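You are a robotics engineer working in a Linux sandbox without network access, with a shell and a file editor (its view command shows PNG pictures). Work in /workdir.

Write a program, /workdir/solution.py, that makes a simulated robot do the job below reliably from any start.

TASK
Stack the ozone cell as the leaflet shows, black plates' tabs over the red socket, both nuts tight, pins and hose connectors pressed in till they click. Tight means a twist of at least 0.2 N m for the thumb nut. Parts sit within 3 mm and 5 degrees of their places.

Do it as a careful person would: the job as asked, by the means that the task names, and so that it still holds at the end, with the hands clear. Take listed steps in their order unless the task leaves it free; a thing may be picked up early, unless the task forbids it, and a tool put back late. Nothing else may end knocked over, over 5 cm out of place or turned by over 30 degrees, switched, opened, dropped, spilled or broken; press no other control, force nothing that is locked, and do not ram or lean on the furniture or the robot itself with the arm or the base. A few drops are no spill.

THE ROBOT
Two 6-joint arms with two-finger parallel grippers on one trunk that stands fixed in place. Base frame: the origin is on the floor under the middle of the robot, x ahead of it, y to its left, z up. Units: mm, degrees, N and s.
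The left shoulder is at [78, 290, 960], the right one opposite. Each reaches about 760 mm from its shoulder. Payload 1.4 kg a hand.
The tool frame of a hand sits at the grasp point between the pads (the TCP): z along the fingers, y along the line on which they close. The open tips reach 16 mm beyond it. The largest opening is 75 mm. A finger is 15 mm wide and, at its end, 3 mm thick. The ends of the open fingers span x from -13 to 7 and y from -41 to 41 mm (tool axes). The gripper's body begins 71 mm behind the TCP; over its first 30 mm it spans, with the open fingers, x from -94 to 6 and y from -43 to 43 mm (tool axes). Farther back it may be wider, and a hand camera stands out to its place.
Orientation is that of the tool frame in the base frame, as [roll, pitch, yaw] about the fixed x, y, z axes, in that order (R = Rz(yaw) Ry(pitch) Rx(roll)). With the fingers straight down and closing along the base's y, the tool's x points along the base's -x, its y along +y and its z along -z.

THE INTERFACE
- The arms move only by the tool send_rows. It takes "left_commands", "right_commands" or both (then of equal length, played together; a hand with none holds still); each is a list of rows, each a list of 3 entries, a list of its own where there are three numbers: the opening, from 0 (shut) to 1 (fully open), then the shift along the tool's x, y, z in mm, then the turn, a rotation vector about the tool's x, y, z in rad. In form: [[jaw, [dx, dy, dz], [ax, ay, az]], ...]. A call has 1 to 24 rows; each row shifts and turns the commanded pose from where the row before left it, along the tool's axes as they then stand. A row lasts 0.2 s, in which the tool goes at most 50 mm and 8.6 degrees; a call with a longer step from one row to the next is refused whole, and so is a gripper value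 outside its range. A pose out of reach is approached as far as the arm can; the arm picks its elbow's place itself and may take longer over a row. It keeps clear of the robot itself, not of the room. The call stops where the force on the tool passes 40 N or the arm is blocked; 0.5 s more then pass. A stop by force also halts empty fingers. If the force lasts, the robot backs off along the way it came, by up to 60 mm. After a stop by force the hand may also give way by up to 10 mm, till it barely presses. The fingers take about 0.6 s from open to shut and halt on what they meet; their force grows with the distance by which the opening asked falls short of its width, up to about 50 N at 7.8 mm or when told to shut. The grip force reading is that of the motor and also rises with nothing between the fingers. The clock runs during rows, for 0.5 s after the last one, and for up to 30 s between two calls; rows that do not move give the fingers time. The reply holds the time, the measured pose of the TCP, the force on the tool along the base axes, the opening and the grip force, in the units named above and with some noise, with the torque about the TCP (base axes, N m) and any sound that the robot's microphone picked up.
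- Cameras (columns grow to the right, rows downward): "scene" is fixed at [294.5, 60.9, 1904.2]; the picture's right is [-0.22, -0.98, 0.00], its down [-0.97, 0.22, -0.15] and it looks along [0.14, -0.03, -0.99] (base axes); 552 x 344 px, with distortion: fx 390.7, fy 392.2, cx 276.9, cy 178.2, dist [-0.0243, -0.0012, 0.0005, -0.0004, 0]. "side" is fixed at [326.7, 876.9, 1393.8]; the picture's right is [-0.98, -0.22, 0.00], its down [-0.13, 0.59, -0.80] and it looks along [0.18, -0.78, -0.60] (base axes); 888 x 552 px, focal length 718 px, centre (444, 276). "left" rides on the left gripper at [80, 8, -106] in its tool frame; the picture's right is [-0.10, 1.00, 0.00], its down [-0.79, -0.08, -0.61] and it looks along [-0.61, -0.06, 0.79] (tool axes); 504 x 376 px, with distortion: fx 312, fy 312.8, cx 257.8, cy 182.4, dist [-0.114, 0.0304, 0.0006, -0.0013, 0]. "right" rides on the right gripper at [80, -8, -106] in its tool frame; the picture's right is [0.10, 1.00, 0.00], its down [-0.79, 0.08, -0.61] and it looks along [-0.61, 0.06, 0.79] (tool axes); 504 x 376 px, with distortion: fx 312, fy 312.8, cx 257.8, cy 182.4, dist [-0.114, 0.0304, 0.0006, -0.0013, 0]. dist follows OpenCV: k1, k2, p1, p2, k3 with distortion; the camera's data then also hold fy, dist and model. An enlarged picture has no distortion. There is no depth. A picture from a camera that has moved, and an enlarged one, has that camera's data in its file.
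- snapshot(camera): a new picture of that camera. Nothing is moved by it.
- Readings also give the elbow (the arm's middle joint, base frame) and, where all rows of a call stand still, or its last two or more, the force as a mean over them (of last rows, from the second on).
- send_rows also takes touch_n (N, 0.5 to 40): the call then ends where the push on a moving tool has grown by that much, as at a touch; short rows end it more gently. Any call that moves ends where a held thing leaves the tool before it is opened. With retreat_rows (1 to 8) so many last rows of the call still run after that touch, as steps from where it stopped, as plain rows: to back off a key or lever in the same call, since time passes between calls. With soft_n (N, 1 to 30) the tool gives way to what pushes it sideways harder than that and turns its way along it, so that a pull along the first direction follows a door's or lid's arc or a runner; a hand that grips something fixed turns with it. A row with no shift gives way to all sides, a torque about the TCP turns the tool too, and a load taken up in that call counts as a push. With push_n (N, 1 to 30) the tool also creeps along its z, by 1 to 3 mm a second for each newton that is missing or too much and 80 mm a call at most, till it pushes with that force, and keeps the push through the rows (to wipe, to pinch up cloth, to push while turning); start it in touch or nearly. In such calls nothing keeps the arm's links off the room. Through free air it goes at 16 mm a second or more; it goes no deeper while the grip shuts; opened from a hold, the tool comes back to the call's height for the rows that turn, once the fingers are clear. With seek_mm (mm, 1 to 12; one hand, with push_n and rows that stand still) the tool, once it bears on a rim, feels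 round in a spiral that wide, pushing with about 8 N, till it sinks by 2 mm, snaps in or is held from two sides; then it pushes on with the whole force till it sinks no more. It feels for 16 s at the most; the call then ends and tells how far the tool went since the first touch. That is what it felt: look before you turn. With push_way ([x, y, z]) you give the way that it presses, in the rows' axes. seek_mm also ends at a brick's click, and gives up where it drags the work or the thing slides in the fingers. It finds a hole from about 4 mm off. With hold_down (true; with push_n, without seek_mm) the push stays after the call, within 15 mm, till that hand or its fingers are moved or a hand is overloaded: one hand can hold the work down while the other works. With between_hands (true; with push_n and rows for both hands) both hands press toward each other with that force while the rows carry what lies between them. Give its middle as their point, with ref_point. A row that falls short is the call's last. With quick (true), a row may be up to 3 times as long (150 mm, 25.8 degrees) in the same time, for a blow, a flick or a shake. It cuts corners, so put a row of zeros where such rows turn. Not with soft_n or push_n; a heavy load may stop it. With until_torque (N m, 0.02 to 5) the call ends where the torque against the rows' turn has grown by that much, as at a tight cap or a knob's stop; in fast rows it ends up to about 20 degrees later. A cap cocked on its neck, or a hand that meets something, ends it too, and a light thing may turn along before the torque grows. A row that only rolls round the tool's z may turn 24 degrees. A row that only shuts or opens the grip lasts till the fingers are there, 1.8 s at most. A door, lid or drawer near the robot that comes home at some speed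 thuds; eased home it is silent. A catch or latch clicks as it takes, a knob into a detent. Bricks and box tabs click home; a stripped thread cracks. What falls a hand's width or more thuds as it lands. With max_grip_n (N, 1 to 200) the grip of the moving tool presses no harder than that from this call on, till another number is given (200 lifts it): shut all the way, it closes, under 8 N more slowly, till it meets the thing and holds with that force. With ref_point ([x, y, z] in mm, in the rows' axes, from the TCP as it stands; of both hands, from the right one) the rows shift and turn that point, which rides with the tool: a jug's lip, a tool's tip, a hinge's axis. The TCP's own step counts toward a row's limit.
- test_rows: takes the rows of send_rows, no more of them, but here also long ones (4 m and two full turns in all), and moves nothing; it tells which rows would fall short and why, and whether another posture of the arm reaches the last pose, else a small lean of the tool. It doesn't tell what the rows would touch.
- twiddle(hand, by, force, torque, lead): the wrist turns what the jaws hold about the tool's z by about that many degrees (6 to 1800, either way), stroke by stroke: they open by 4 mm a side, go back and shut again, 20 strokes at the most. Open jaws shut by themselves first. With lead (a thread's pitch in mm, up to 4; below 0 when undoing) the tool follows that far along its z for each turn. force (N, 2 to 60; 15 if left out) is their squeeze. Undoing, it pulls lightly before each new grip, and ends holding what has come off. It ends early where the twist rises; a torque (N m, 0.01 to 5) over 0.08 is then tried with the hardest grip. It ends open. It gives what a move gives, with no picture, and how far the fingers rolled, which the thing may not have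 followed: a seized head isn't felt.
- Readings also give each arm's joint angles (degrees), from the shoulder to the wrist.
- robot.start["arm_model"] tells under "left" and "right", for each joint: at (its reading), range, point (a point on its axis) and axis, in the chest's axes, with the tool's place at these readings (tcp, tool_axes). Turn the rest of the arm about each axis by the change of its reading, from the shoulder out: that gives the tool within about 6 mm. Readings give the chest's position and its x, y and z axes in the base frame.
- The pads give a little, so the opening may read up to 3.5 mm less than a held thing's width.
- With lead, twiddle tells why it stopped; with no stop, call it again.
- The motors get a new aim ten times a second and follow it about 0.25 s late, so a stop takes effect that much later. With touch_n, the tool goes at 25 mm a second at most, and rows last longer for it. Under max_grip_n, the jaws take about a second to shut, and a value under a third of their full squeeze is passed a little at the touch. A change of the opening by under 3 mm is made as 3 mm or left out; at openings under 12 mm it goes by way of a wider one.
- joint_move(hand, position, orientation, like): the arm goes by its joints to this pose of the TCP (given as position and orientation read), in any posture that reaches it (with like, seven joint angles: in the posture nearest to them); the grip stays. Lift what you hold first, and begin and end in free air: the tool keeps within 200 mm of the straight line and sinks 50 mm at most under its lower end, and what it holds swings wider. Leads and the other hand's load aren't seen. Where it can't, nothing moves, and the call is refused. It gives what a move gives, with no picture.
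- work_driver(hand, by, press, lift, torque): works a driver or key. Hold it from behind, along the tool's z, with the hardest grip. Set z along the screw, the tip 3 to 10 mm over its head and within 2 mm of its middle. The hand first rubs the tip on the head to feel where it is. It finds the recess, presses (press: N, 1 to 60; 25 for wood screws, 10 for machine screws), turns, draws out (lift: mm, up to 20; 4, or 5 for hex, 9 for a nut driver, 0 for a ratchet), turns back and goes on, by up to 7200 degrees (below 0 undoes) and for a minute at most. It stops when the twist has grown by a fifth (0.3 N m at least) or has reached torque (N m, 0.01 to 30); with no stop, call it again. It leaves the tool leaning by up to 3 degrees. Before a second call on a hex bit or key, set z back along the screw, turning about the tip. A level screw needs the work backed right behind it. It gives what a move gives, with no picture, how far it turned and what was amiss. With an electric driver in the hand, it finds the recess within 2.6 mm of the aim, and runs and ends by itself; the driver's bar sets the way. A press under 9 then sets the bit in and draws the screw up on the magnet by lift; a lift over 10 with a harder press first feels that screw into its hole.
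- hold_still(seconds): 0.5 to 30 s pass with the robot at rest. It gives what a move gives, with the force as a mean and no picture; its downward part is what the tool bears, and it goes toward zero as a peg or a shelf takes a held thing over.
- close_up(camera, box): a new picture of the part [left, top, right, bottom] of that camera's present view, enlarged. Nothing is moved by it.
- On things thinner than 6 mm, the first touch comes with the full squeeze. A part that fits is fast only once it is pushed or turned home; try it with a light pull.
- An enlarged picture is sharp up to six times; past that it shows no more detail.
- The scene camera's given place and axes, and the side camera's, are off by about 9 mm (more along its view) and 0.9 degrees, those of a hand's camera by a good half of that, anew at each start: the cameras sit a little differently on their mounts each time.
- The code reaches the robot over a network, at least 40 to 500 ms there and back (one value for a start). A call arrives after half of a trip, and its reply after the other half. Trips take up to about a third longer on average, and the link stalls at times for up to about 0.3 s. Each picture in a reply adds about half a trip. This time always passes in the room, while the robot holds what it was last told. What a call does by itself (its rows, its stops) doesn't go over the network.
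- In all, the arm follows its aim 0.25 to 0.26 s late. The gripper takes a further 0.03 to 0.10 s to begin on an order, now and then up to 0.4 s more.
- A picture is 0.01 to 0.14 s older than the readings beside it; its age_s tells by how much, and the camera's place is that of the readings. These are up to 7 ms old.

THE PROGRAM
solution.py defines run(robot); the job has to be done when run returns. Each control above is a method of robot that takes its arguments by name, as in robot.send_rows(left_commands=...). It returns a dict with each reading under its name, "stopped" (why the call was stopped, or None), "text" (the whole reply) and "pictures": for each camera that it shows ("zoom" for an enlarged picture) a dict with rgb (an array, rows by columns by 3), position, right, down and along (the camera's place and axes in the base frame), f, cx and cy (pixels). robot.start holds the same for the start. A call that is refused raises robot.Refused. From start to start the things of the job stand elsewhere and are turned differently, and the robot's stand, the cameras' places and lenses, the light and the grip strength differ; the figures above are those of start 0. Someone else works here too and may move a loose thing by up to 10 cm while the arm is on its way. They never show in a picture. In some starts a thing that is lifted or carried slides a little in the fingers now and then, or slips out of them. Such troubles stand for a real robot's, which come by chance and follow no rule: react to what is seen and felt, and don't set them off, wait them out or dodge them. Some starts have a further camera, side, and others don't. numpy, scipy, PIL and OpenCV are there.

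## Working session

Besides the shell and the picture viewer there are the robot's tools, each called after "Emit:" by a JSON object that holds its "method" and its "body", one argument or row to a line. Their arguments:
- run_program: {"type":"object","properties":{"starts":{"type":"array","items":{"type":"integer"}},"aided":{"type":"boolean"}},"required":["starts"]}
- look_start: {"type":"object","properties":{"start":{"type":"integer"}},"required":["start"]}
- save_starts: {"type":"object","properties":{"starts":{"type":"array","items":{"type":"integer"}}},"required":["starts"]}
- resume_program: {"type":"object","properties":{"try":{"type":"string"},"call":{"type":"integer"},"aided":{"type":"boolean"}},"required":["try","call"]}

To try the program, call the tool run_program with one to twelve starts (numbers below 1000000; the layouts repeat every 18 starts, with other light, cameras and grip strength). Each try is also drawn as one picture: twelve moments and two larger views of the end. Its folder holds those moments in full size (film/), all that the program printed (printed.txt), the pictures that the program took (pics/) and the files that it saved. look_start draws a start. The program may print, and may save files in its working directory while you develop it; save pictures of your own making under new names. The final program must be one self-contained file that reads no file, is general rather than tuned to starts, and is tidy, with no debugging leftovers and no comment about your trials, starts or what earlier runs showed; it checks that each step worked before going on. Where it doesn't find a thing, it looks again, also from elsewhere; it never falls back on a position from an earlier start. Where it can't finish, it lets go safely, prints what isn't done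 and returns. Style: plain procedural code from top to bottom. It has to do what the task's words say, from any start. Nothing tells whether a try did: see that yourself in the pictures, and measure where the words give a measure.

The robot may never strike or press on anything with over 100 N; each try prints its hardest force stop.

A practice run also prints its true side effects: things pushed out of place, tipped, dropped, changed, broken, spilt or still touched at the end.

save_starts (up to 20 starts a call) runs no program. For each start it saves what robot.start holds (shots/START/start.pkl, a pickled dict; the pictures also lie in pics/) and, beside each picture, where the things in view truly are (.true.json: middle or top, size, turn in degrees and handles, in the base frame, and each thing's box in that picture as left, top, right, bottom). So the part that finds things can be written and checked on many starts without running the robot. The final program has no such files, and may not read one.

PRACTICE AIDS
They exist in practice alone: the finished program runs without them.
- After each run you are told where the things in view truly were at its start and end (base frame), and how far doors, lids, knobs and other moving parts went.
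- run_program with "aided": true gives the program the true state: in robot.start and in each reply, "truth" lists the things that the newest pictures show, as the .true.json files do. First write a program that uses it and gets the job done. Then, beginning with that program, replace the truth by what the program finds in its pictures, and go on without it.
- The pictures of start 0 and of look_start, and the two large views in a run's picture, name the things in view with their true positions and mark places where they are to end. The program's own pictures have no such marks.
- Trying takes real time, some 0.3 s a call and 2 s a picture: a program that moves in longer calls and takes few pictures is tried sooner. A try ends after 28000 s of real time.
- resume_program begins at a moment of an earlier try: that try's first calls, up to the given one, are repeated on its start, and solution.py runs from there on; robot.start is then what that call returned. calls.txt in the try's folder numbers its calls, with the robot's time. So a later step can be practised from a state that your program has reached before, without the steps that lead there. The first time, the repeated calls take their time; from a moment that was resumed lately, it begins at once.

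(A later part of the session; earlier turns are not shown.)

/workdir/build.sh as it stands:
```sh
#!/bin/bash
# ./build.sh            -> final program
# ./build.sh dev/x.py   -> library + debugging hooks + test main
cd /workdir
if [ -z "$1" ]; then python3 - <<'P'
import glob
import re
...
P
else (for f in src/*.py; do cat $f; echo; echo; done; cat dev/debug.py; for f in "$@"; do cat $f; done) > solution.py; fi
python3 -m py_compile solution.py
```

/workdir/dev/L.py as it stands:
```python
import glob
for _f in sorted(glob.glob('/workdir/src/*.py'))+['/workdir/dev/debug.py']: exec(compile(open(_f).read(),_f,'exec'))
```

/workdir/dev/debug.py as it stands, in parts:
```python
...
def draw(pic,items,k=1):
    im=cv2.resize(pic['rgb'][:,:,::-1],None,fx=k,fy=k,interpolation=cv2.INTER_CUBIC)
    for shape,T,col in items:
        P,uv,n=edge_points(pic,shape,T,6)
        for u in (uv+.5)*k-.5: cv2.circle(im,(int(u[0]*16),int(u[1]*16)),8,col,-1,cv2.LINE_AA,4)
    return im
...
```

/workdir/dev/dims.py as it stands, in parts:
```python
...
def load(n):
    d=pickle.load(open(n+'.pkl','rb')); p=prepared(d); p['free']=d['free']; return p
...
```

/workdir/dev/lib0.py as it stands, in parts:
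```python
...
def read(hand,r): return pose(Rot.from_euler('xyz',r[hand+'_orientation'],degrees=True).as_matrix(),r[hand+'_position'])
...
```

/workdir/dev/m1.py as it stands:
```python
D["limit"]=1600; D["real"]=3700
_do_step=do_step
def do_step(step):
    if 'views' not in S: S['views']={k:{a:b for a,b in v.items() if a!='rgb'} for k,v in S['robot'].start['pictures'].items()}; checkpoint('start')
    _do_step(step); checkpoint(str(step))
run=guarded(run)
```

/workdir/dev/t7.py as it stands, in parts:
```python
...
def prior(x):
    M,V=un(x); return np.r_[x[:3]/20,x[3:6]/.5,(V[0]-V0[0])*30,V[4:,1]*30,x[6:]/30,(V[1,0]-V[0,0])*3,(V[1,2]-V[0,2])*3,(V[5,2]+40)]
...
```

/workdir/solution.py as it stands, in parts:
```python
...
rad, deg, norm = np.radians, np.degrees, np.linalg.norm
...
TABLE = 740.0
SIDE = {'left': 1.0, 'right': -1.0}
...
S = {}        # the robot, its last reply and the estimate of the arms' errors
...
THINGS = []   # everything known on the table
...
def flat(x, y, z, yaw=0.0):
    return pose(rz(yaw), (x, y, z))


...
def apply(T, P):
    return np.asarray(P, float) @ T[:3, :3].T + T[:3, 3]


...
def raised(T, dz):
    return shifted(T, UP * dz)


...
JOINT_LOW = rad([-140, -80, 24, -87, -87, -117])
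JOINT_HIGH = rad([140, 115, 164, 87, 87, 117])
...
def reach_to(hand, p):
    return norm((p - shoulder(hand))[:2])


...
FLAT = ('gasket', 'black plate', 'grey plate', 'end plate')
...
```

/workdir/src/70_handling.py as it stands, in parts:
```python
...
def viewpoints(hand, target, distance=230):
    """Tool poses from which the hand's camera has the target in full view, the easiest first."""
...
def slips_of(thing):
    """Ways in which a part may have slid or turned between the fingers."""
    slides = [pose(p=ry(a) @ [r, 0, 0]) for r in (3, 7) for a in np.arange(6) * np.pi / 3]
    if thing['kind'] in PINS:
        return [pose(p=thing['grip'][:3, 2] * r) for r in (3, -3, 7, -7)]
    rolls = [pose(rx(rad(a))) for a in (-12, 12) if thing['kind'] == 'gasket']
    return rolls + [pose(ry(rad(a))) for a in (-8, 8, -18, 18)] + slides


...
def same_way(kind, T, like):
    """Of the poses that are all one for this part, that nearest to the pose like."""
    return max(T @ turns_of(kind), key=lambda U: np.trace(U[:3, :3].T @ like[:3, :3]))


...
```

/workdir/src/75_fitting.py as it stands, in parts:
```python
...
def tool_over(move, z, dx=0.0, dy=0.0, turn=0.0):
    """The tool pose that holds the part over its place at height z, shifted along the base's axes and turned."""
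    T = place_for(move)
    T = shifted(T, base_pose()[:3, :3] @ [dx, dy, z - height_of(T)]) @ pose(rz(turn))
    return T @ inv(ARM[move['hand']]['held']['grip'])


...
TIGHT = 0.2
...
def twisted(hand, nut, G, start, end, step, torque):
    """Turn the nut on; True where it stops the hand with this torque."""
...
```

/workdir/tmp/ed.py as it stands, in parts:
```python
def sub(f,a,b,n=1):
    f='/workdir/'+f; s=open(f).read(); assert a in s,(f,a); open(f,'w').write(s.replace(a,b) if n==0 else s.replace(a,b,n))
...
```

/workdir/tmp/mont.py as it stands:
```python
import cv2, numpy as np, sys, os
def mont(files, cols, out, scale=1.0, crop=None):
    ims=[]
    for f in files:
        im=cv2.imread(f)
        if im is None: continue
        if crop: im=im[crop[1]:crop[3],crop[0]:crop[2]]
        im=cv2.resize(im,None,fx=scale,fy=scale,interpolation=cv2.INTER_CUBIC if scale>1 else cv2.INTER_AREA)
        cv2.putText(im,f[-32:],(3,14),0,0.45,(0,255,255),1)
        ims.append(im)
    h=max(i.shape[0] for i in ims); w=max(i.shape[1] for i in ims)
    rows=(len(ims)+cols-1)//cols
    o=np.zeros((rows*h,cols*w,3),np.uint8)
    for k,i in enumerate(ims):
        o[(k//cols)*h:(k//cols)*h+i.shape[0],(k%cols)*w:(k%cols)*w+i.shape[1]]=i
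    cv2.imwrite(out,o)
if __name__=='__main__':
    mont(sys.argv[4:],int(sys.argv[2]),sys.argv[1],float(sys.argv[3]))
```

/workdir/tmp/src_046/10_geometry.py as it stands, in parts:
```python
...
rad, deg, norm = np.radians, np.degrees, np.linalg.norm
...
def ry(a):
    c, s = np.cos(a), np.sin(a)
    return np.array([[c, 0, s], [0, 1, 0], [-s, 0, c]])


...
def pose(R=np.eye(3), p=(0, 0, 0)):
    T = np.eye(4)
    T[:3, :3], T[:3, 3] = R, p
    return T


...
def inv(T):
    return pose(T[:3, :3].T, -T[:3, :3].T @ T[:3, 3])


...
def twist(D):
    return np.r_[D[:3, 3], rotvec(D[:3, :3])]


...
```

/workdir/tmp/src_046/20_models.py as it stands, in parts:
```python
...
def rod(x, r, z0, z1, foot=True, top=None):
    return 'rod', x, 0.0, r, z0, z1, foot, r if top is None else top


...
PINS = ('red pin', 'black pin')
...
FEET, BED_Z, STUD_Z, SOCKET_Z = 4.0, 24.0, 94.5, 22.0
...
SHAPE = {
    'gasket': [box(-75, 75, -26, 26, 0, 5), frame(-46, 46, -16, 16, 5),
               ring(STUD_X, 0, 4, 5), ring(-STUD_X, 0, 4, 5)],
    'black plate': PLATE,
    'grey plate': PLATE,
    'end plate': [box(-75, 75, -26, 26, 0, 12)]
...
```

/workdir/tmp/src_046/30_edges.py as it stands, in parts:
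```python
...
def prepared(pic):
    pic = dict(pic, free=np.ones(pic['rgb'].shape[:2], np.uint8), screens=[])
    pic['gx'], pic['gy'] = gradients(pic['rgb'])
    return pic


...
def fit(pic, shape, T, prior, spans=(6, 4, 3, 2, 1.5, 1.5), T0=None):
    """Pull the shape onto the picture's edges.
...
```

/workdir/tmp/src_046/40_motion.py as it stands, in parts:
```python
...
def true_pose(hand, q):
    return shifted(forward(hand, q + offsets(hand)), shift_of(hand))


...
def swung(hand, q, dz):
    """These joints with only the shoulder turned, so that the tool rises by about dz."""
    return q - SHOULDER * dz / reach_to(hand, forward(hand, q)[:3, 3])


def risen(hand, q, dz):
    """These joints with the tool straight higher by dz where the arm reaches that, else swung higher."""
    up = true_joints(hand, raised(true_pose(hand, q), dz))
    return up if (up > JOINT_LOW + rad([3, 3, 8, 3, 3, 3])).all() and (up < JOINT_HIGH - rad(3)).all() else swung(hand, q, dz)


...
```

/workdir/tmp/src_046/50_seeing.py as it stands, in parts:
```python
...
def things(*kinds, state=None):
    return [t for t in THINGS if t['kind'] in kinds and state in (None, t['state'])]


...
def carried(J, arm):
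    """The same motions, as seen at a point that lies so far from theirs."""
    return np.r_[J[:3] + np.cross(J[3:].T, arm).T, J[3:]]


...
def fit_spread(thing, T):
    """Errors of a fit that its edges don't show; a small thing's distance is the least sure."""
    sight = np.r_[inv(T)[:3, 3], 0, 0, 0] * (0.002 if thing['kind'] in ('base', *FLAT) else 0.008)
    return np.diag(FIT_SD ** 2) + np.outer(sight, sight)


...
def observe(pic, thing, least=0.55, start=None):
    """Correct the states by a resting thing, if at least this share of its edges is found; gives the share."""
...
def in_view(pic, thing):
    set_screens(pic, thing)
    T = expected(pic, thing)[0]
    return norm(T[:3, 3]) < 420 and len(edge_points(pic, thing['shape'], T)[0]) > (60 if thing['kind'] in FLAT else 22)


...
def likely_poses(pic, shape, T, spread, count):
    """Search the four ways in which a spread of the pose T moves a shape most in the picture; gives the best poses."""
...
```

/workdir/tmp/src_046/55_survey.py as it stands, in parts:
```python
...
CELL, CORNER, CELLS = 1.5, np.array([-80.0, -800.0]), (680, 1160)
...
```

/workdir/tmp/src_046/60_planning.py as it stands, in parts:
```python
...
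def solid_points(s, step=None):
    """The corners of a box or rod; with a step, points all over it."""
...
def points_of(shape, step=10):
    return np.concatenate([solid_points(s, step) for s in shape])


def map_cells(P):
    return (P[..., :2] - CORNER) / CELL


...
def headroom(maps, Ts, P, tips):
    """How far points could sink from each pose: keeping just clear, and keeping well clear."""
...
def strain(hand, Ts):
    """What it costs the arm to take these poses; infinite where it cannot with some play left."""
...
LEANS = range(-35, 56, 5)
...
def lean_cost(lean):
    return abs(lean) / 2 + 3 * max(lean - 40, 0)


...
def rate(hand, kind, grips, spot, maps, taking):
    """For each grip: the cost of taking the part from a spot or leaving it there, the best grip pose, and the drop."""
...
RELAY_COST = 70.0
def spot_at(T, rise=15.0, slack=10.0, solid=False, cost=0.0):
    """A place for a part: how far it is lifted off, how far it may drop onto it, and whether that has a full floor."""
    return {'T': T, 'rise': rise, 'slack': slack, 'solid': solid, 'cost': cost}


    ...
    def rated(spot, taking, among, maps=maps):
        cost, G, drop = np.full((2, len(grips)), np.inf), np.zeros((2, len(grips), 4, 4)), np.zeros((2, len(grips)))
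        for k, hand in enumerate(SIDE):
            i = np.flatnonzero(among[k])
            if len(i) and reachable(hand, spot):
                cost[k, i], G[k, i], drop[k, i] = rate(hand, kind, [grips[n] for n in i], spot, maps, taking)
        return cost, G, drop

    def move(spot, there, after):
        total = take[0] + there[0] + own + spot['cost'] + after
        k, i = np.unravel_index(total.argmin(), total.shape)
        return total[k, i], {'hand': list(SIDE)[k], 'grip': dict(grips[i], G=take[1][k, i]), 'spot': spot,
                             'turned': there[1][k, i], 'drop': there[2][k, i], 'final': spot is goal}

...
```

```bash
cd /workdir && sed -n '50,88p;366,390p;420,434p' runs/046_start107/log.txt | cut -c1-160
```

```text
155 CK 2 clock 332.3 real 304
155 move grey plate [559.4 -245.4 756.9] r[w52 0/0>0/0 d0]@477,-231,757
160 look grey plate (0.94 281 0.49) [559.4 -245.5 756.9] <p160>
164 down 0.47 [1.6 1.3 0.5] (0.30 -0.20 0.80)
171 base (gasket black plate base) (0.77 64 0.61) [0.2 -0.4 -0. -0.9 0.7 0.5] <p171>
171 held grey plate (0.91 0.92) 301 [3. -0. -0.1 -0.2 -0.1 -0.4] 51.3
171 near <p171>
177 move grey plate [477.2 -232.5 757. ] r[w52 35/0>35/0 d5]
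181 look grey plate (0.91 312 0.10) [476.8 -232.4 757. ] <p181>
186 down -1.97 [-0.7 0.9 -2. ] (0.70 -0.80 0.50)
193 base (gasket base bush bush nut nut) (0.87 31 0.12) [0. -0.6 0.5 -0.9 1.2 0.2] <p193>
193 held grey plate (0.34 0.46) 386 [-0. -0. 0. 0. 0. 0.] 51.0
193 near <p193>
193 TROUBLE the grey plate does not show in the fingers 
195 aim right [4.9 2. 2.5 -0.5 0.8 0.4]
198 base (gasket gasket black plate) (0.73 134 0.27) [0.3 -0.8 0.4 -0.9 0.9 0.3] <p198>
198 held grey plate (0.35 0.35) 372 [-0. -0. 0. 0. 0. 0.] 51.0
198 near <p198>
206 aim left [0.9 -0.3 1.8 0. 0.1 0.1]
218 move grey plate [478.2 -232. 757. ] r[w52 35/0>35/0 d5]
223 look grey plate (0.91 323 0.29) [478.5 -231.7 757. ] <p223>
226 down -0.48 [-1.2 1.1 -0.5] (-0.10 0.10 0.70)
233 base (gasket base bush bush nut nut) (0.84 31 0.01) [0.1 -0.7 0.6 -0.9 1.2 0.2] <p233>
233 held grey plate (0.37 0.42) 383 [-0. -0. 0. 0. 0. 0.] 51.0
233 near <p233>
233 TROUBLE the grey plate does not show in the fingers 
235 aim right [3.8 1.6 0.8 -0.5 0.6 0.5]
238 base (gasket gasket black plate) (0.72 142 0.27) [0.2 -0.8 0.5 -0.9 0.9 0.3] <p238>
238 held grey plate (0.46 0.47) 376 [3.8 0.2 0.9 -0.6 3. 0.4] 51.0
238 near <p238>
247 aim left [0.4 -0.2 1.4 -0. 0.1 0.1]
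258 move grey plate [479.1 -235.3 757. ] r[w52 20/-5>20/-5 d9]
264 look grey plate (0.88 316 0.51) [480. -233.1 757. ] <p264>
269 down -0.41 [-0.5 0.1 -0.4] (0.10 -0.70 1.50)
276 base (gasket base bush nut) (0.86 110 0.15) [0.1 -0.6 0.6 -1.1 1.2 0.3] <p276>
276 held grey plate (0.83 0.84) 351 [0.4 0.3 1.4 1.5 2.7 -0.2] 51.3
276 near <p276>
281 land 0 0.00 0.00 0.40 [-0.7 0.8 83.3] tilt[0.7 -0.7] F[-1.5 2. -1.4] 51.3
283 ledge 0 0 0 65.5 (-0.50 0.90 0.00)
1028 look connector (0.68 374 1.39) [368.2 -450.5 748. ] <p1028>
1033 down 0.32 [-0.2 0.2 0.3] (-0.50 -0.10 1.70)
1040 base (end plate base) (0.90 130 3.02) [0.2 -0.3 0.6 -1.2 1. 0.3] <p1040>
1041 held connector (0.66 0.66) 547 [0.7 0.1 -0.8 -0.1 0.9 0. ] 14.7
1041 near <p1041>
1042 over [21.9 0.7 105.3] tilt[0.1 -0.6] F[-0.4 -0.5 1. ] 
1048 land 0 0.00 0.00 0.12 [21.2 0.7 75.2] tilt[-0.2 0.2] F[-0.6 0.1 1.2] 14.7
1049 push 3 [20.6 1.8 74.3] tilt[0.1 -0.1] F[-0.1 1.3 3.2]
1050 push 6 [20. 2. 72.9] tilt[0.3 -0.2] F[1.1 -0.2 5.6]
1051 TEXT stopped in row 5 (right hand): the arm was blocked; the commanded pose is now the measured one
1052 base (end plate base) (0.59 51 0.53) [0.1 -0.3 0.8 -1.2 1. 0.1] <p1052>
1053 held connector (0.40 0.41) 442 [-2.3 -0. -1.8 -0. -2.9 0. ] 14.7
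1053 near <p1053>
1053 at [20. 0.4 75.8] tilt[-1.9 3. ] F[-0.4 0. 0.3]
1061 land 1 0.00 0.00 0.96 [19.2 1.8 71.1] tilt[0.3 -0.4] F[-0.2 0.1 1.4] 14.7
1062 push 3 [18.8 1.3 68.7] tilt[0.2 -0.2] F[0.6 -1.7 1.1]
1063 push 6 [18.4 1.9 65.5] tilt[0.1 -0.2] F[1.4 -3.1 4.8]
1064 TEXT stopped in row 5 (right hand): the arm was blocked; the commanded pose is now the measured one
1065 push 6 [18.4 0.9 62.4] tilt[0.3 -0.1] F[1.7 -1. 2.5]
1066 TEXT stopped in row 5 (right hand): the arm was blocked; the commanded pose is now the measured one
1068 left False [497.7 58.1 807.6] 
1068 press connector 21.6 l[w12 -5/0>-5/0 d0]
1069 aim right [5.2 -0. 1.2 0. 0.3 -0. ]
1078 look connector (0.66 276 1.92) [497.6 58.2 807.1] <p1078>
1085 down 0.35 [1. 0.2 0.3] (0.20 -0.10 0.40)
1138 look connector (0.61 277 1.06) [498.1 16.8 807.8] <p1138>
1141 down -1.18 [-0.6 0.5 -1.2] (0.70 0.20 0.10)
1142 gripped [-17.6 1. 66.8] tilt[-0.4 -0.5] F[0.1 0.5 3.8] 
1143 push 4 [-16.6 1.2 66.5] tilt[0. 0.1] F[-0.7 -1.4 3.4]
1144 push 8 [-17. 1.7 65.9] tilt[0. 0.1] F[-1.5 -2.2 7. ]
1145 push 11 [-16.5 2.1 64.8] tilt[-0. -0.] F[-1.7 -1. 10.8]
1146 push 14 [-16.2 2.7 64. ] tilt[-0.1 -0.3] F[0.1 1.2 12.2]
1147 push 17 [-15.8 3.1 62.9] tilt[-0.2 -0.3] F[-0.8 0.1 15.8]
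1148 push 20 [-15.5 4.4 61.7] tilt[-0.3 -0.7] F[0.6 2.7 16.5]
1149 push 23 [-14.1 5.8 59.8] tilt[-0.4 -0.8] F[0.4 1.6 20. ]
1150 TEXT heard: snap / stopped in row 5 (left hand): the force on the tool passed its limit at 40 N (the readings are from after the stop); the commanded pose 
1152 left True [497.4 17.5 804.6] 
1152 CK 17 clock 2619.2 real 2299
1154 aim left [1.2 0.2 1.5 -0. 0.3 -0.1]
```

```bash
cd /workdir && python3 tmp/mont.py tmp/a.png 3 0.8 runs/046_start107/p193.jpg runs/046_start107/p238.jpg runs/046_start107/p276.jpg; ./build.sh dev/m1.py; python3 -c "import ast;ast.parse(open('solution.py').read())"
```

```text
(no output)
```

View /workdir/tmp/a.png

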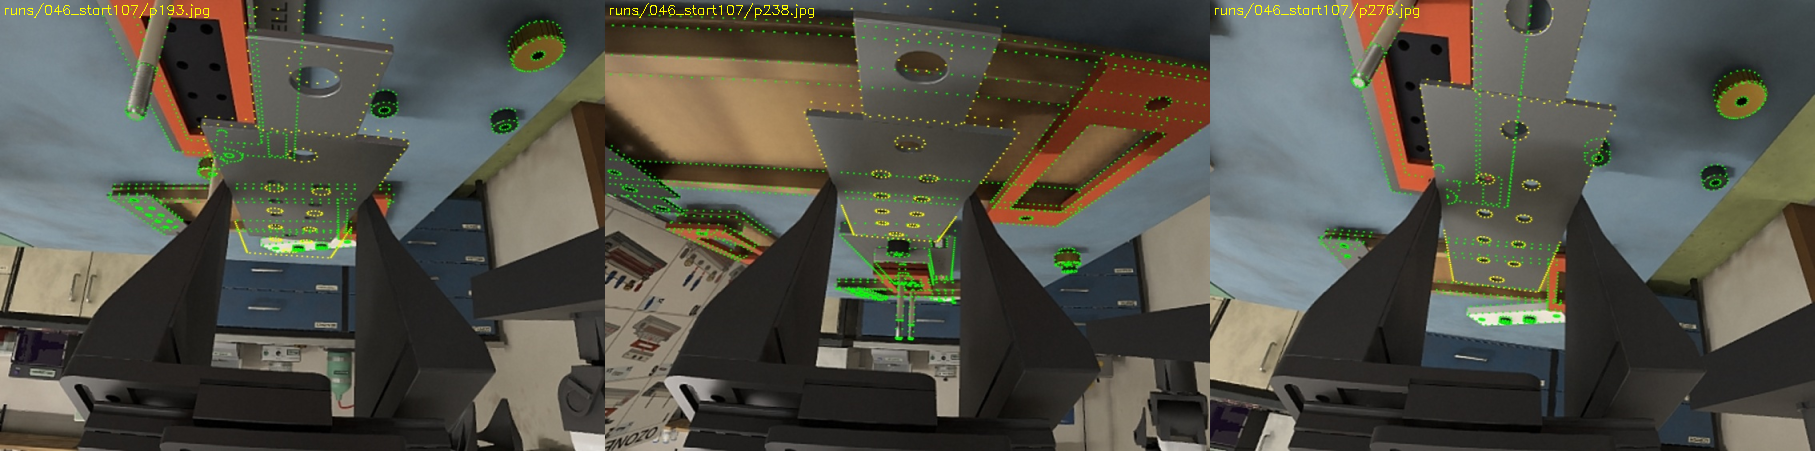

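```bash
cd /workdir && cat dev/c6.py | head -30; cat src/30_edges.py | sed -n '/^def fit(/,/^def /p'; cat dev/debug.py | sed -n '/^def dbg(/,/^def /p'
```

```text
exec(open('/workdir/dev/c5.py').read().split('def one')[0])
def one(c):
    run,name,lands=c
    d=pickle.load(open(f'{run}/{name}.pkl','rb')); free=d['free']; pic=prepared(d); pic['free']=free; ARM[pic['hand']]={'mount':d['mount']}
    M=d['mount']; T=min([T for k,T in d['things'] if k=='connector'],key=lambda T:norm(apply(M@T,[0,0,24])))
    out='%s %s |'%(run[5:],name)
    if unit(T[:3,3])@T[:3,2]>-0.75: return None
    for off in (-6,0,6):
        G=M@T@pose(p=(0,0,off)); T0=inv(M)@G
        J=np.kron(np.eye(2),G[:3,:3].T)@carried(np.eye(6),G[:3,3]); prior=np.linalg.inv(J@np.diag(np.square([3.1,.9,3.1,.03,.1,.02]))@J.T+fit_spread({'kind':'connector'},T0)); R=[]
        for U in [T0]+end_on_poses(pic,T0):
            V,share,count,H=fit(pic,SHAPE['connector'],U,prior,(2,1.5,1.5),T0)
            miss=twist(inv(T0)@V); R.append((share-0.01*miss@prior@miss,share,V))
        best=max(R,key=lambda b:b[0]); e=twist(inv(T)@best[2]); out+=' %.2f/%.2f(%.1f %.1f)'%(best[0],best[1],norm(e[:2]),e[2])
    return out
cv2.setNumThreads(1)
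with Pool(2) as p: R=[r for r in p.map(one,cases) if r]
for r in R: print(r)
def fit(pic, shape, T, prior, spans=(6, 4, 3, 2, 1.5, 1.5), T0=None):
    """Pull the shape onto the picture's edges.

    prior holds standard deviations (or an information matrix) about T0 in the shape's axes.
    Gives the pose, the share of edge points that match, their number and the information.
    """
    T0 = T if T0 is None else T0
    W = prior if np.ndim(prior) == 2 else np.diag(1 / np.square(prior))
    for span in spans:
        P, uv, n = edge_points(pic, shape, T)
        if len(P) < 8:
            return T, 0.0, 0, np.zeros((6, 6))
        offset, weight = nearest_edges(pic, uv, n, span)
        goal = (uv * n).sum(1) + offset
        for _ in range(3):
            u = (pixels(pic, apply(T, P)) * n).sum(1)
            J = np.array([((pixels(pic, apply(nudged(T, e), P)) * n).sum(1) - u) / e.sum()
                          for e in np.diag([0.01] * 3 + [1e-4] * 3)]).T
            r = goal - u
            w = weight / (1 + (r / (0.3 * span)) ** 2) ** 2
            H = (J.T * w) @ J
            T = nudged(T, np.linalg.solve(H + W, (J.T * w) @ r - W @ twist(inv(T0) @ T)))
    return T, float(((np.abs(r) < 1) & (weight > 0.25)).mean()), len(P), H


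def edge_maps(gx, gy, free, blur):
def dbg(*a,pic=None,move=None):
    s=' '.join(map(fmt,a))
    if move: s+=' '+desc(*move)
    if pic is not None:
        name='p%03d'%pic.get('no',D['calls']); s+=' <%s>'%name
        d={k:v for k,v in pic.items() if isinstance(k,str) and k not in('gx','gy','screens')}
        d['C']=camera_of(pic)[0]; back=inv(d['C']); items=[]
        for t in THINGS:
            if t['state']=='held': motion_of(t); items.append((t['shape'],back@t['T'],(0,255,255),t['kind']))
            elif t['state'] in('loose','lost') or t['kind'] not in FLAT[:3] or t is S.get('in work'): items.append((t['shape'],back@t['T'],(0,255,0),t['kind']))
        d['things']=[(i[3],i[1]) for i in items]; pic['screens']=[]
        if 'hand' in pic: d['mount']=ARM[pic['hand']]['mount']
        pickle.dump(d,open(name+'.pkl','wb')); cv2.imwrite(name+'.jpg',draw(pic,[i[:3] for i in items],1.5))
    open('log.txt','a').write('%d %s\n'%(D['calls'],s))
_call,_call_camera=call,call_camera
def call(name,**a):
```

```bash
cd /workdir && cat > dev/h1.py <<'EOF'
exec(open('/workdir/dev/L.py').read())
tiles=[]
for name in ('p193','p198','p233','p238'):
    d=pickle.load(open(f'runs/046_start107/{name}.pkl','rb')); free=d['free']; pic=prepared(d); pic['free']=free; pic['screens']=[]
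    M=d['mount']; T0=min([T for k,T in d['things'] if k=='grey plate'],key=lambda T:norm((M@T)[:3,3])); G=M@T0
    J=np.kron(np.eye(2),G[:3,:3].T)@carried(np.eye(6),G[:3,3]); prior=np.linalg.inv(J@np.diag(np.square([3.1,.9,3.1,.035,.1,.025]))@J.T+fit_spread({'kind':'grey plate'},T0)); R=[]
    t0=time.time()
    for a in range(-24,25,6):
      for dx in (-8,-4,0,4,8):
        for dz in (-8,-4,0,4,8):
          slip=pose(ry(rad(a)),(dx,0,dz)); U=T0@inv(G)@slip@G
          V,share,count,H=fit(pic,SHAPE['grey plate'],U,prior,(9,6,4,3,2,1.5,1.5),T0)
          miss=twist(inv(T0)@V); R.append((share-0.01*miss@prior@miss,share,V,(a,dx,dz)))
    R.sort(key=lambda b:-b[0]); b=R[0]
    print(name,'%.2f %.2f'%b[:2],(twist(M@b[2]@inv(G))*[1,1,1,57,57,57]).round(1),[r[3] for r in R if r[1]>b[1]-0.08][:14],'%.0fs'%(time.time()-t0))
    tiles.append(draw(pic,[(SHAPE['grey plate'],b[2],(0,255,255))],1.2))
cv2.imwrite('tmp/a.png',np.hstack(tiles[:3]))
EOF
python3 dev/h1.py
```

```text
p193 0.82 0.86 [-0.2 -0.   4.7 -0.8  4.1  1. ] [(6, 4, -4), (6, 0, 4), (6, 0, 8), (6, 4, 0)] 7s
p198 0.74 0.77 [-0.2 -0.   4.7 -0.8  4.1  0.9] [(6, 0, 8), (6, 0, 4), (6, 4, -4), (6, 4, 0)] 7s
p233 0.82 0.84 [ 1.2 -0.   3.7 -0.5  3.5  0.6] [(6, 0, 8), (6, 4, 0), (6, 4, 4)] 7s
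p238 0.76 0.78 [-2.4 -0.3  2.5 -0.   0.5  0.3] [(0, 0, -4), (0, -4, 4), (0, -4, 0), (0, -4, 8)] 7s
```

```bash
cd /workdir && cat > tmp/e.py <<'EOF'
import sys; sys.path.insert(0,'tmp')
from ed import *
f='src/70_handling.py'
sub(f,'''    return rolls + [pose(ry(rad(a))) for a in (-8, 8, -18, 18)] + slides
''','''    both = [slide @ pose(ry(rad(a))) for a in (-5, 5) for slide in slides if thing['kind'] in FLAT]
    return rolls + [pose(ry(rad(a))) for a in (-8, 8, -18, 18)] + slides + both
''')
EOF
python3 tmp/e.py; python3 - <<'EOF'
s=open('/workdir/dev/h1.py').read()
s=s.replace('''    for a in range(-24,25,6):
      for dx in (-8,-4,0,4,8):
        for dz in (-8,-4,0,4,8):
          slip=pose(ry(rad(a)),(dx,0,dz)); U''','''    for a,slip in enumerate(slips_of({'kind':'grey plate'})):
          dx=dz=0; U''')
open('/workdir/dev/h2.py','w').write(s)
EOF
python3 dev/h2.py; ./build.sh; python3 tmp/lint.py; awk 'length>120' solution.py | wc -l; sed -n 1,40p solution.py; cat tmp/lint.py | head -30
```

```text
p193 0.82 0.85 [-0.2 -0.   4.7 -0.8  4.1  1. ] [(33, 0, 0), (28, 0, 0), (35, 0, 0), (29, 0, 0)] 1s
p198 0.73 0.76 [-0.2 -0.   4.7 -0.8  4.1  0.9] [(33, 0, 0), (28, 0, 0)] 1s
p233 0.82 0.84 [ 1.2 -0.   3.7 -0.5  3.5  0.6] [(33, 0, 0), (28, 0, 0)] 1s
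p238 0.77 0.78 [-2.3 -0.2  2.4  0.   0.5  0.2] [(8, 0, 0), (7, 0, 0), (14, 0, 0), (6, 0, 0), (35, 0, 0)] 1s
unused globals ['run']
long lines 41 143
41
"""Builds the ozone cell: gaskets and plates, end plate, bushes, nuts, pins, hose connectors.

The overhead camera finds the parts roughly. The hand cameras then fit edge models to
them, which also tells how far the arms truly lie from their readings. Every part is
measured in the fingers before it is set down, and looked at again afterwards.
Lengths are in mm; poses are 4 x 4 matrices in the base frame.
"""
import cv2
import numpy as np
from scipy.spatial.transform import Rotation

rad, deg, norm = np.radians, np.degrees, np.linalg.norm
UP = np.array([0.0, 0.0, 1.0])
TABLE = 740.0
SIDE = {'left': 1.0, 'right': -1.0}
OTHER = {'left': 'right', 'right': 'left'}

S = {}        # the robot, its last reply and the estimate of the arms' errors
ARM = {}      # per hand: commanded pose, jaw, camera mount, what it holds
THINGS = []   # everything known on the table


class Trouble(Exception):
    """A step did not work out."""


class Stopped(Trouble):
    """The robot ended a call early."""


class Refused(Trouble):
    """The robot did not take a call."""


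# A picture that shows nothing usable can also leave a search or a fit without any data.
MISHAPS = (Trouble, ValueError, IndexError, cv2.error)


# ---------------------------------------------------------------- geometry

import ast,builtins,symtable,sys
src=open('solution.py').read(); top=symtable.symtable(src,'s','exec'); G={s.get_name() for s in top.get_symbols() if s.is_assigned() or s.is_imported() or s.is_namespace()}|set(dir(builtins)); used=set()
def walk(t):
    for s in t.get_symbols():
        if s.is_referenced() and (s.is_global() or t is top):
            used.add(s.get_name())
            if s.get_name() not in G: print('UNDEF',t.get_name(),s.get_name())
    for c in t.get_children(): walk(c)
walk(top)
print('unused globals',sorted(G-used-set(dir(builtins))))
for f in ast.walk(ast.parse(src)):
    if isinstance(f,ast.FunctionDef):
        st={n.id for n in ast.walk(f) if isinstance(n,ast.Name) and isinstance(n.ctx,ast.Store)}|{a.arg for a in f.args.args}; ld={n.id for n in ast.walk(f) if isinstance(n,ast.Name) and isinstance(n.ctx,ast.Load)}
        if st-ld-{'_'}: print('unused in',f.name,st-ld-{'_'})
print('long lines',sum(len(l)>120 for l in src.split('\n')),max(map(len,src.split('\n'))))
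```

```bash
cd /workdir && cp solution.py tmp/sol_prewrap.py && grep -n '.\{121,\}' src/*.py | grep -v "dbg" | sed 's/^src\///'
```

```text
20_models.py:29:PIN = [rod(0, 1.8, 0, 2.5, top=3), rod(0, 3, 2.5, 58, False), rod(0, 6, 58, 59.5, top=7.5), rod(0, 7.5, 59.5, 80, False),
20_models.py:48:    'connector': [rod(0, 3, 0, 1.3, top=4), rod(0, 4, 1.3, 14, False), rod(0, 7, 14, 15, top=8), rod(0, 8, 15, 31, False),
40_motion.py:93:        call('joint_move', hand=hand, position=position, orientation=angles, like=list(S['reply'][hand + '_joint angles']))
40_motion.py:124:        n = int(max(norm((b - a)[:3, 3]) / 42, deg(np.abs(q - last).max()) / 7, deg(norm(twist(inv(a) @ b)[3:])) / 7) / pace) + 1
40_motion.py:177:    return up if (up > JOINT_LOW + rad([3, 3, 8, 3, 3, 3])).all() and (up < JOINT_HIGH - rad(3)).all() else swung(hand, q, dz)
50_seeing.py:254:    return [t for t in resting if t is not but and in_view(pic, t) and observe(pic, t, 0.5 if t['kind'] == 'base' and top else 0.7)]
55_survey.py:357:                thing = known.pop(int(np.argmin([norm((t['T'] - T)[:2, 3]) + 500 * (t['state'] != 'lost') for t in known])))
60_planning.py:24:    """Height of whatever stands on the table, four times over, widened more and more; if built, with the whole stack."""
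60_planning.py:28:        inside = cv2.fillConvexPoly(np.zeros(CELLS, np.uint8), map_cells(apply(B, S['easel']))[:, ::-1].astype(np.int32), 1)
60_planning.py:31:    solids = [apply(t['T'], solid_points(s)) for t in THINGS if t is not but and t['state'] in ('loose', 'standing', 'set')
60_planning.py:35:        cv2.fillConvexPoly(heights, cv2.convexHull(map_cells(P)[:, ::-1].round().astype(np.int32)), float(P[:, 2].max()))
60_planning.py:113:    return {'G': frame @ G, 'across': across, 'opening': across + 2 * gap, 'below': max(-lowest, 0), 'cost': cost, 'rough': False}
60_planning.py:130:        out += [grip([0, 0, 1], turn, lean, 0, 52, 0.7, 60 + 4 * abs(lean - 3)) for turn in (0, 180) for lean in range(-15, 16, 5)]
60_planning.py:132:        out += [grip([x, y, 2.5], 0, lean, cant, 10, height, lean_cost(lean) + abs(x) / 4 + 3 * abs(cant) + 15 * (height < 3))
60_planning.py:150:            out += [grip([24, 0, 0], turn, lean, 0, 16, height, abs(45 - abs(lean)) + extra + 6 * (6.7 - height), gap, LEVEL)
60_planning.py:161:        out += [grip([x, y, 2.5], 90, lean, cant, 29, height, 20 + lean_cost(lean) + 2 * abs(cant) + 15 * (height < 3) + 2 * abs(y), 5)
60_planning.py:162:                for x in (-60.5, 60.5) for y in (-7, 0, 7) for lean in LEANS for cant in (-10, -5, 0, 5, 10) for height in (2.2, 6.5)]
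60_planning.py:164:                for x in (-20, 0, 20) for y in (-21, 21) for lean in range(-30, 31, 15) for cant in (-45, -35, -25, 25, 35, 45)]
60_planning.py:170:        out += [grip([23.75, y, 0], 90, lean, cant, 47.5, height, 30 + lean_cost(lean) + 3 * (abs(cant) + abs(y)) + 4 * (6 - height), 6, LEVEL)
60_planning.py:173:                for x, across in ((6, 8), (42, 10.5)) for turn in (0, 180) for lean in LEANS[::2] for height in (6, 3) for gap in (3.5, 6)]
60_planning.py:278:    start = spot_at(raised(T, max(TABLE - apply(T, points_of(thing['shape']))[:, 2].min(), 0)), 40 if kind in PINS else 12)
60_planning.py:309:    best = min([best] + [move(s, there, RELAY_COST + rest) for s, there, rest in zip(spots, first, last)], key=lambda m: m[0])
60_planning.py:313:    onward = np.min([rated(spots[n], False, everything)[0] + last[n] for n in ends] + [own * everything + np.inf], axis=0)
60_planning.py:315:    return min([best] + [move(spots[n], first[n], 2 * RELAY_COST + (rated(spots[n], True, everything)[0] + own + onward).min())
60_planning.py:324:    if any((height_under(without, 1, apply(T, P) + way * d) > T[2, 3] + 1.5).any() for d in np.arange(10, distance + 9, 8)):
60_planning.py:330:        styles += [(lean, aside, roll, 0) for lean in range(30, 66, 5) for aside in (-30, -15, 0, 15, 30) for roll in (-90, 90)]
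60_planning.py:352:        rack = [r for r in things('rack') if (np.abs((inv(r['T']) @ T)[:2, 3]) < [40, 170]).all() and T[2, 3] > TABLE + 10]
60_planning.py:371:        spot = spot_at(B @ flat(0, 0, level, np.pi * (kind == 'grey plate')), STUD_Z + 10 - level, min(32, 69 - level), True)
70_handling.py:4:    """Go to these joints, rising as far as it takes to pass over everything, and swinging out round the robot's body."""
70_handling.py:14:            up, over = (risen(hand, end, dz) for end, dz in zip((arm['q'], q), np.maximum(heights.min() + lift - heights, 0)))
70_handling.py:18:            if headroom(maps, np.array([true_pose(hand, step) for step in way]), P, np.zeros(len(P), bool))[1].min() > 6:
70_handling.py:103:    starts = likely_poses(pic, thing['shape'], T, J @ S['P'] @ J.T + fit_spread(thing, T), 6) if in_view(pic, thing) else []
70_handling.py:162:    views = [(hand, T) for hand in sorted(SIDE, key=lambda h: reach_to(h, target)) for T in viewpoints(hand, target, 200)[:1]]
70_handling.py:207:    """Find how a part sits in the fingers, trying these slips till a good share of its edges fits; True where it shows."""
70_handling.py:255:    """Grip a part; False, with nothing touched, where it turns out to lie so differently that the move needs planning anew."""
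70_handling.py:283:        move['place'] = spot['on host'] @ inv(spot['T']) @ same_way(thing['kind'], spot['T'], spot['T'] @ move['turned'] @ grip)
75_fitting.py:54:        return ([T for T in (tool_over(move, z, 0, dy) for dy in (50, -50)) if np.isfinite(strain(hand, T))] + [over])[0]
75_fitting.py:161:    """Look whether a part lies in its place on the base, in doubt also from above; if it shows elsewhere, it is loose."""
75_fitting.py:271:        tight = stopped and done < stroke - rad(10) and twisted(hand, low, G, done, min(done + rad(35), stroke), rad(1.5), 2 * TIGHT)
77_plugs.py:78:    move = {'hand': hand, 'grip': g, 'spot': goal, 'turned': inv(goal['T']) @ thing['T'] @ g['G'], 'final': True, 'stands': True}
80_job.py:108:    return any(all(np.isinf(rate(hand, thing['kind'], grips, spot, maps, True)[0]).all() for hand in SIDE) for spot in spots)
```

```bash
cd /workdir && cat > tmp/e.py <<'EOF'
import sys; sys.path.insert(0,'tmp')
from ed import *
def R(f,*pairs):
    for a,b in pairs: sub('src/'+f,a,b)
R('20_models.py',
("rod(0, 6, 58, 59.5, top=7.5), rod(0, 7.5, 59.5, 80, False),\n       rod(0, 7.5, 80","rod(0, 6, 58, 59.5, top=7.5),\n       rod(0, 7.5, 59.5, 80, False), rod(0, 7.5, 80"),
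("""rod(0, 7, 14, 15, top=8), rod(0, 8, 15, 31, False),
                  rod(0, 8, 31, 32, False, 7), rod(0, 5, 32, 37.2, False), rod(0, 5.6, 37.2, 42.3, top=4.6),
                  rod(0, 5.6, 42.3""","""rod(0, 7, 14, 15, top=8),
                  rod(0, 8, 15, 31, False), rod(0, 8, 31, 32, False, 7), rod(0, 5, 32, 37.2, False),
                  rod(0, 5.6, 37.2, 42.3, top=4.6), rod(0, 5.6, 42.3"""))
R('40_motion.py',
("orientation=angles, like=","orientation=angles,\n             like="),
("""        n = int(max(norm((b - a)[:3, 3]) / 42, deg(np.abs(q - last).max()) / 7, deg(norm(twist(inv(a) @ b)[3:])) / 7) / pace) + 1
""","""        turn = max(np.abs(q - last).max(), norm(twist(inv(a) @ b)[3:]))
        n = int(max(norm((b - a)[:3, 3]) / 42, deg(turn) / 7) / pace) + 1
"""),
("""    return up if (up > JOINT_LOW + rad([3, 3, 8, 3, 3, 3])).all() and (up < JOINT_HIGH - rad(3)).all() else swung(hand, q, dz)
""","""    reaches = (up > JOINT_LOW + rad([3, 3, 8, 3, 3, 3])).all() and (up < JOINT_HIGH - rad(3)).all()
    return up if reaches else swung(hand, q, dz)
"""))
R('50_seeing.py',("and in_view(pic, t) and observe(pic, t, 0.5","and in_view(pic, t)\n            and observe(pic, t, 0.5"))
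R('55_survey.py',("""                thing = known.pop(int(np.argmin([norm((t['T'] - T)[:2, 3]) + 500 * (t['state'] != 'lost') for t in known])))
""","""                far = [norm((t['T'] - T)[:2, 3]) + 500 * (t['state'] != 'lost') for t in known]
                thing = known.pop(int(np.argmin(far)))
"""))
R('60_planning.py',
("Height of whatever stands on the table, four times over, widened more and more; if built, with the whole stack.","Four maps of the height of all on the table, widened more and more; if built, with the whole stack."),
("""        inside = cv2.fillConvexPoly(np.zeros(CELLS, np.uint8), map_cells(apply(B, S['easel']))[:, ::-1].astype(np.int32), 1)
""","""        outline = map_cells(apply(B, S['easel']))[:, ::-1].astype(np.int32)
        inside = cv2.fillConvexPoly(np.zeros(CELLS, np.uint8), outline, 1)
"""),
("""    solids = [apply(t['T'], solid_points(s)) for t in THINGS if t is not but and t['state'] in ('loose', 'standing', 'set')
              for s in t['shape'] if s[0] in ('box', 'rod')]
""","""    resting = [t for t in THINGS if t is not but and t['state'] in ('loose', 'standing', 'set')]
    solids = [apply(t['T'], solid_points(s)) for t in resting for s in t['shape'] if s[0] in ('box', 'rod')]
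"""),
("""        cv2.fillConvexPoly(heights, cv2.convexHull(map_cells(P)[:, ::-1].round().astype(np.int32)), float(P[:, 2].max()))
""","""        outline = cv2.convexHull(map_cells(P)[:, ::-1].round().astype(np.int32))
        cv2.fillConvexPoly(heights, outline, float(P[:, 2].max()))
"""),
("'below': max(-lowest, 0), 'cost': cost","'below': max(-lowest, 0),\n            'cost': cost"),
("60 + 4 * abs(lean - 3)) for turn in","60 + 4 * abs(lean - 3))\n                for turn in"),
("cant, 10, height, lean_cost(lean)","cant, 10, height,\n                     lean_cost(lean)"),
("0, 16, height, abs(45","0, 16, height,\n                         abs(45"),
("cant, 29, height, 20 + lean_cost","cant, 29, height,\n                     20 + lean_cost"),
("for y in (-7, 0, 7) for lean in LEANS for cant","for y in (-7, 0, 7) for lean in LEANS\n                for cant"),
("for lean in range(-30, 31, 15) for cant","for lean in range(-30, 31, 15)\n                for cant"),
("47.5, height, 30 + lean_cost","47.5, height,\n                     30 + lean_cost"),
("for lean in LEANS[::2] for height","for lean in LEANS[::2]\n                for height"),
("""    start = spot_at(raised(T, max(TABLE - apply(T, points_of(thing['shape']))[:, 2].min(), 0)), 40 if kind in PINS else 12)
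""","""    sunk = max(TABLE - apply(T, points_of(thing['shape']))[:, 2].min(), 0)
    start = spot_at(raised(T, sunk), 40 if kind in PINS else 12)
"""),
("""    best = min([best] + [move(s, there, RELAY_COST + rest) for s, there, rest in zip(spots, first, last)], key=lambda m: m[0])
""","""    relays = [move(s, there, RELAY_COST + rest) for s, there, rest in zip(spots, first, last)]
    best = min([best] + relays, key=lambda m: m[0])
"""),
("""    onward = np.min([rated(spots[n], False, everything)[0] + last[n] for n in ends] + [own * everything + np.inf], axis=0)
""","""    onward = np.min([rated(spots[n], False, everything)[0] + last[n] for n in ends] + [own + np.inf], axis=0)
"""),
("""    return min([best] + [move(spots[n], first[n], 2 * RELAY_COST + (rated(spots[n], True, everything)[0] + own + onward).min())
                         for n in np.argsort(costs)[:60]], key=lambda m: m[0])
""","""    relays = [move(spots[n], first[n], 2 * RELAY_COST + (rated(spots[n], True, everything)[0] + own + onward).min())
              for n in np.argsort(costs)[:60]]
    return min([best] + relays, key=lambda m: m[0])
"""),
("T[2, 3] + 1.5).any() for d in","T[2, 3] + 1.5).any()\n           for d in"),
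("[(lean, aside, roll, 0) for lean in range(30, 66, 5)","[(lean, aside, roll, 0)\n                   for lean in range(30, 66, 5)"),
("[r for r in things('rack') if (np.abs","[r for r in things('rack')\n                if (np.abs"),
("""        spot = spot_at(B @ flat(0, 0, level, np.pi * (kind == 'grey plate')), STUD_Z + 10 - level, min(32, 69 - level), True)
""","""        turn = np.pi * (kind == 'grey plate')
        spot = spot_at(B @ flat(0, 0, level, turn), STUD_Z + 10 - level, min(32, 69 - level), True)
"""))
R('70_handling.py',
("Go to these joints, rising as far as it takes to pass over everything, and swinging out round the robot's body.","Go to these joints, rising to pass over everything, and swinging out round the robot's body."),
("""            up, over = (risen(hand, end, dz) for end, dz in zip((arm['q'], q), np.maximum(heights.min() + lift - heights, 0)))
""","""            rises = np.maximum(heights.min() + lift - heights, 0)
            up, over = risen(hand, arm['q'], rises[0]), risen(hand, q, rises[1])
"""),
("""            if headroom(maps, np.array([true_pose(hand, step) for step in way]), P, np.zeros(len(P), bool))[1].min() > 6:
""","""            poses = np.array([true_pose(hand, step) for step in way])
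            if headroom(maps, poses, P, np.zeros(len(P), bool))[1].min() > 6:
"""),
("""    starts = likely_poses(pic, thing['shape'], T, J @ S['P'] @ J.T + fit_spread(thing, T), 6) if in_view(pic, thing) else []
""","""    spread = J @ S['P'] @ J.T + fit_spread(thing, T)
    starts = likely_poses(pic, thing['shape'], T, spread, 6) if in_view(pic, thing) else []
"""),
("""    views = [(hand, T) for hand in sorted(SIDE, key=lambda h: reach_to(h, target)) for T in viewpoints(hand, target, 200)[:1]]
""","""    hands = sorted(SIDE, key=lambda hand: reach_to(hand, target))
    views = [(hand, T) for hand in hands for T in viewpoints(hand, target, 200)[:1]]
"""),
("Find how a part sits in the fingers, trying these slips till a good share of its edges fits; True where it shows.","Find how a part sits in the fingers, trying slips till a good share of its edges fits; True where it shows."),
("Grip a part; False, with nothing touched, where it turns out to lie so differently that the move needs planning anew.","Grip a part; False, with nothing touched, where it lies so differently that the move needs planning anew."),
("""        move['place'] = spot['on host'] @ inv(spot['T']) @ same_way(thing['kind'], spot['T'], spot['T'] @ move['turned'] @ grip)
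""","""        place = same_way(thing['kind'], spot['T'], spot['T'] @ move['turned'] @ grip)
        move['place'] = spot['on host'] @ inv(spot['T']) @ place
"""))
R('75_fitting.py',
("""        return ([T for T in (tool_over(move, z, 0, dy) for dy in (50, -50)) if np.isfinite(strain(hand, T))] + [over])[0]
""","""        beside = [tool_over(move, z, 0, dy) for dy in (50, -50)]
        return next((T for T in beside if np.isfinite(strain(hand, T))), over)
"""),
("Look whether a part lies in its place on the base, in doubt also from above; if it shows elsewhere, it is loose.","Look whether a part lies in its place, in doubt also from above; if it shows elsewhere, it is loose."),
("""        tight = stopped and done < stroke - rad(10) and twisted(hand, low, G, done, min(done + rad(35), stroke), rad(1.5), 2 * TIGHT)
""","""        tight = (stopped and done < stroke - rad(10)
                 and twisted(hand, low, G, done, min(done + rad(35), stroke), rad(1.5), 2 * TIGHT))
"""))
R('77_plugs.py',("@ g['G'], 'final': True, 'stands': True}","@ g['G'],\n            'final': True, 'stands': True}"))
R('80_job.py',("""    return any(all(np.isinf(rate(hand, thing['kind'], grips, spot, maps, True)[0]).all() for hand in SIDE) for spot in spots)
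""","""    return any(all(np.isinf(rate(hand, thing['kind'], grips, spot, maps, True)[0]).all() for hand in SIDE)
               for spot in spots)
"""))
EOF
python3 tmp/e.py && ./build.sh && python3 tmp/lint.py; grep -n '.\{121,\}' solution.py; grep -n -i "dbg\|traceback\|start [0-9]\|trial\|TODO\|pickle\|open(" solution.py; wc -l solution.py; cat build.sh; cat dev/m1.py
```

```text
unused globals ['run']
long lines 0 120
2755 solution.py
#!/bin/bash
# ./build.sh            -> final program
# ./build.sh dev/x.py   -> library + debugging hooks + test main
cd /workdir
if [ -z "$1" ]; then python3 - <<'P'
import glob
import re
text='\n\n'.join(open(f).read().strip('\n')+'\n' for f in sorted(glob.glob('src/*.py')))
open('solution.py','w').write(re.sub(r'(?m)^ *dbg\w*\(.*\n','',text))
P
else (for f in src/*.py; do cat $f; echo; echo; done; cat dev/debug.py; for f in "$@"; do cat $f; done) > solution.py; fi
python3 -m py_compile solution.py
D["limit"]=1600; D["real"]=3700
_do_step=do_step
def do_step(step):
    if 'views' not in S: S['views']={k:{a:b for a,b in v.items() if a!='rgb'} for k,v in S['robot'].start['pictures'].items()}; checkpoint('start')
    _do_step(step); checkpoint(str(step))
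run=guarded(run)
```

```bash
cd /workdir && cp solution.py tmp/sol_047.py && cp -r src tmp/src_047
```

```text
(no output)
```

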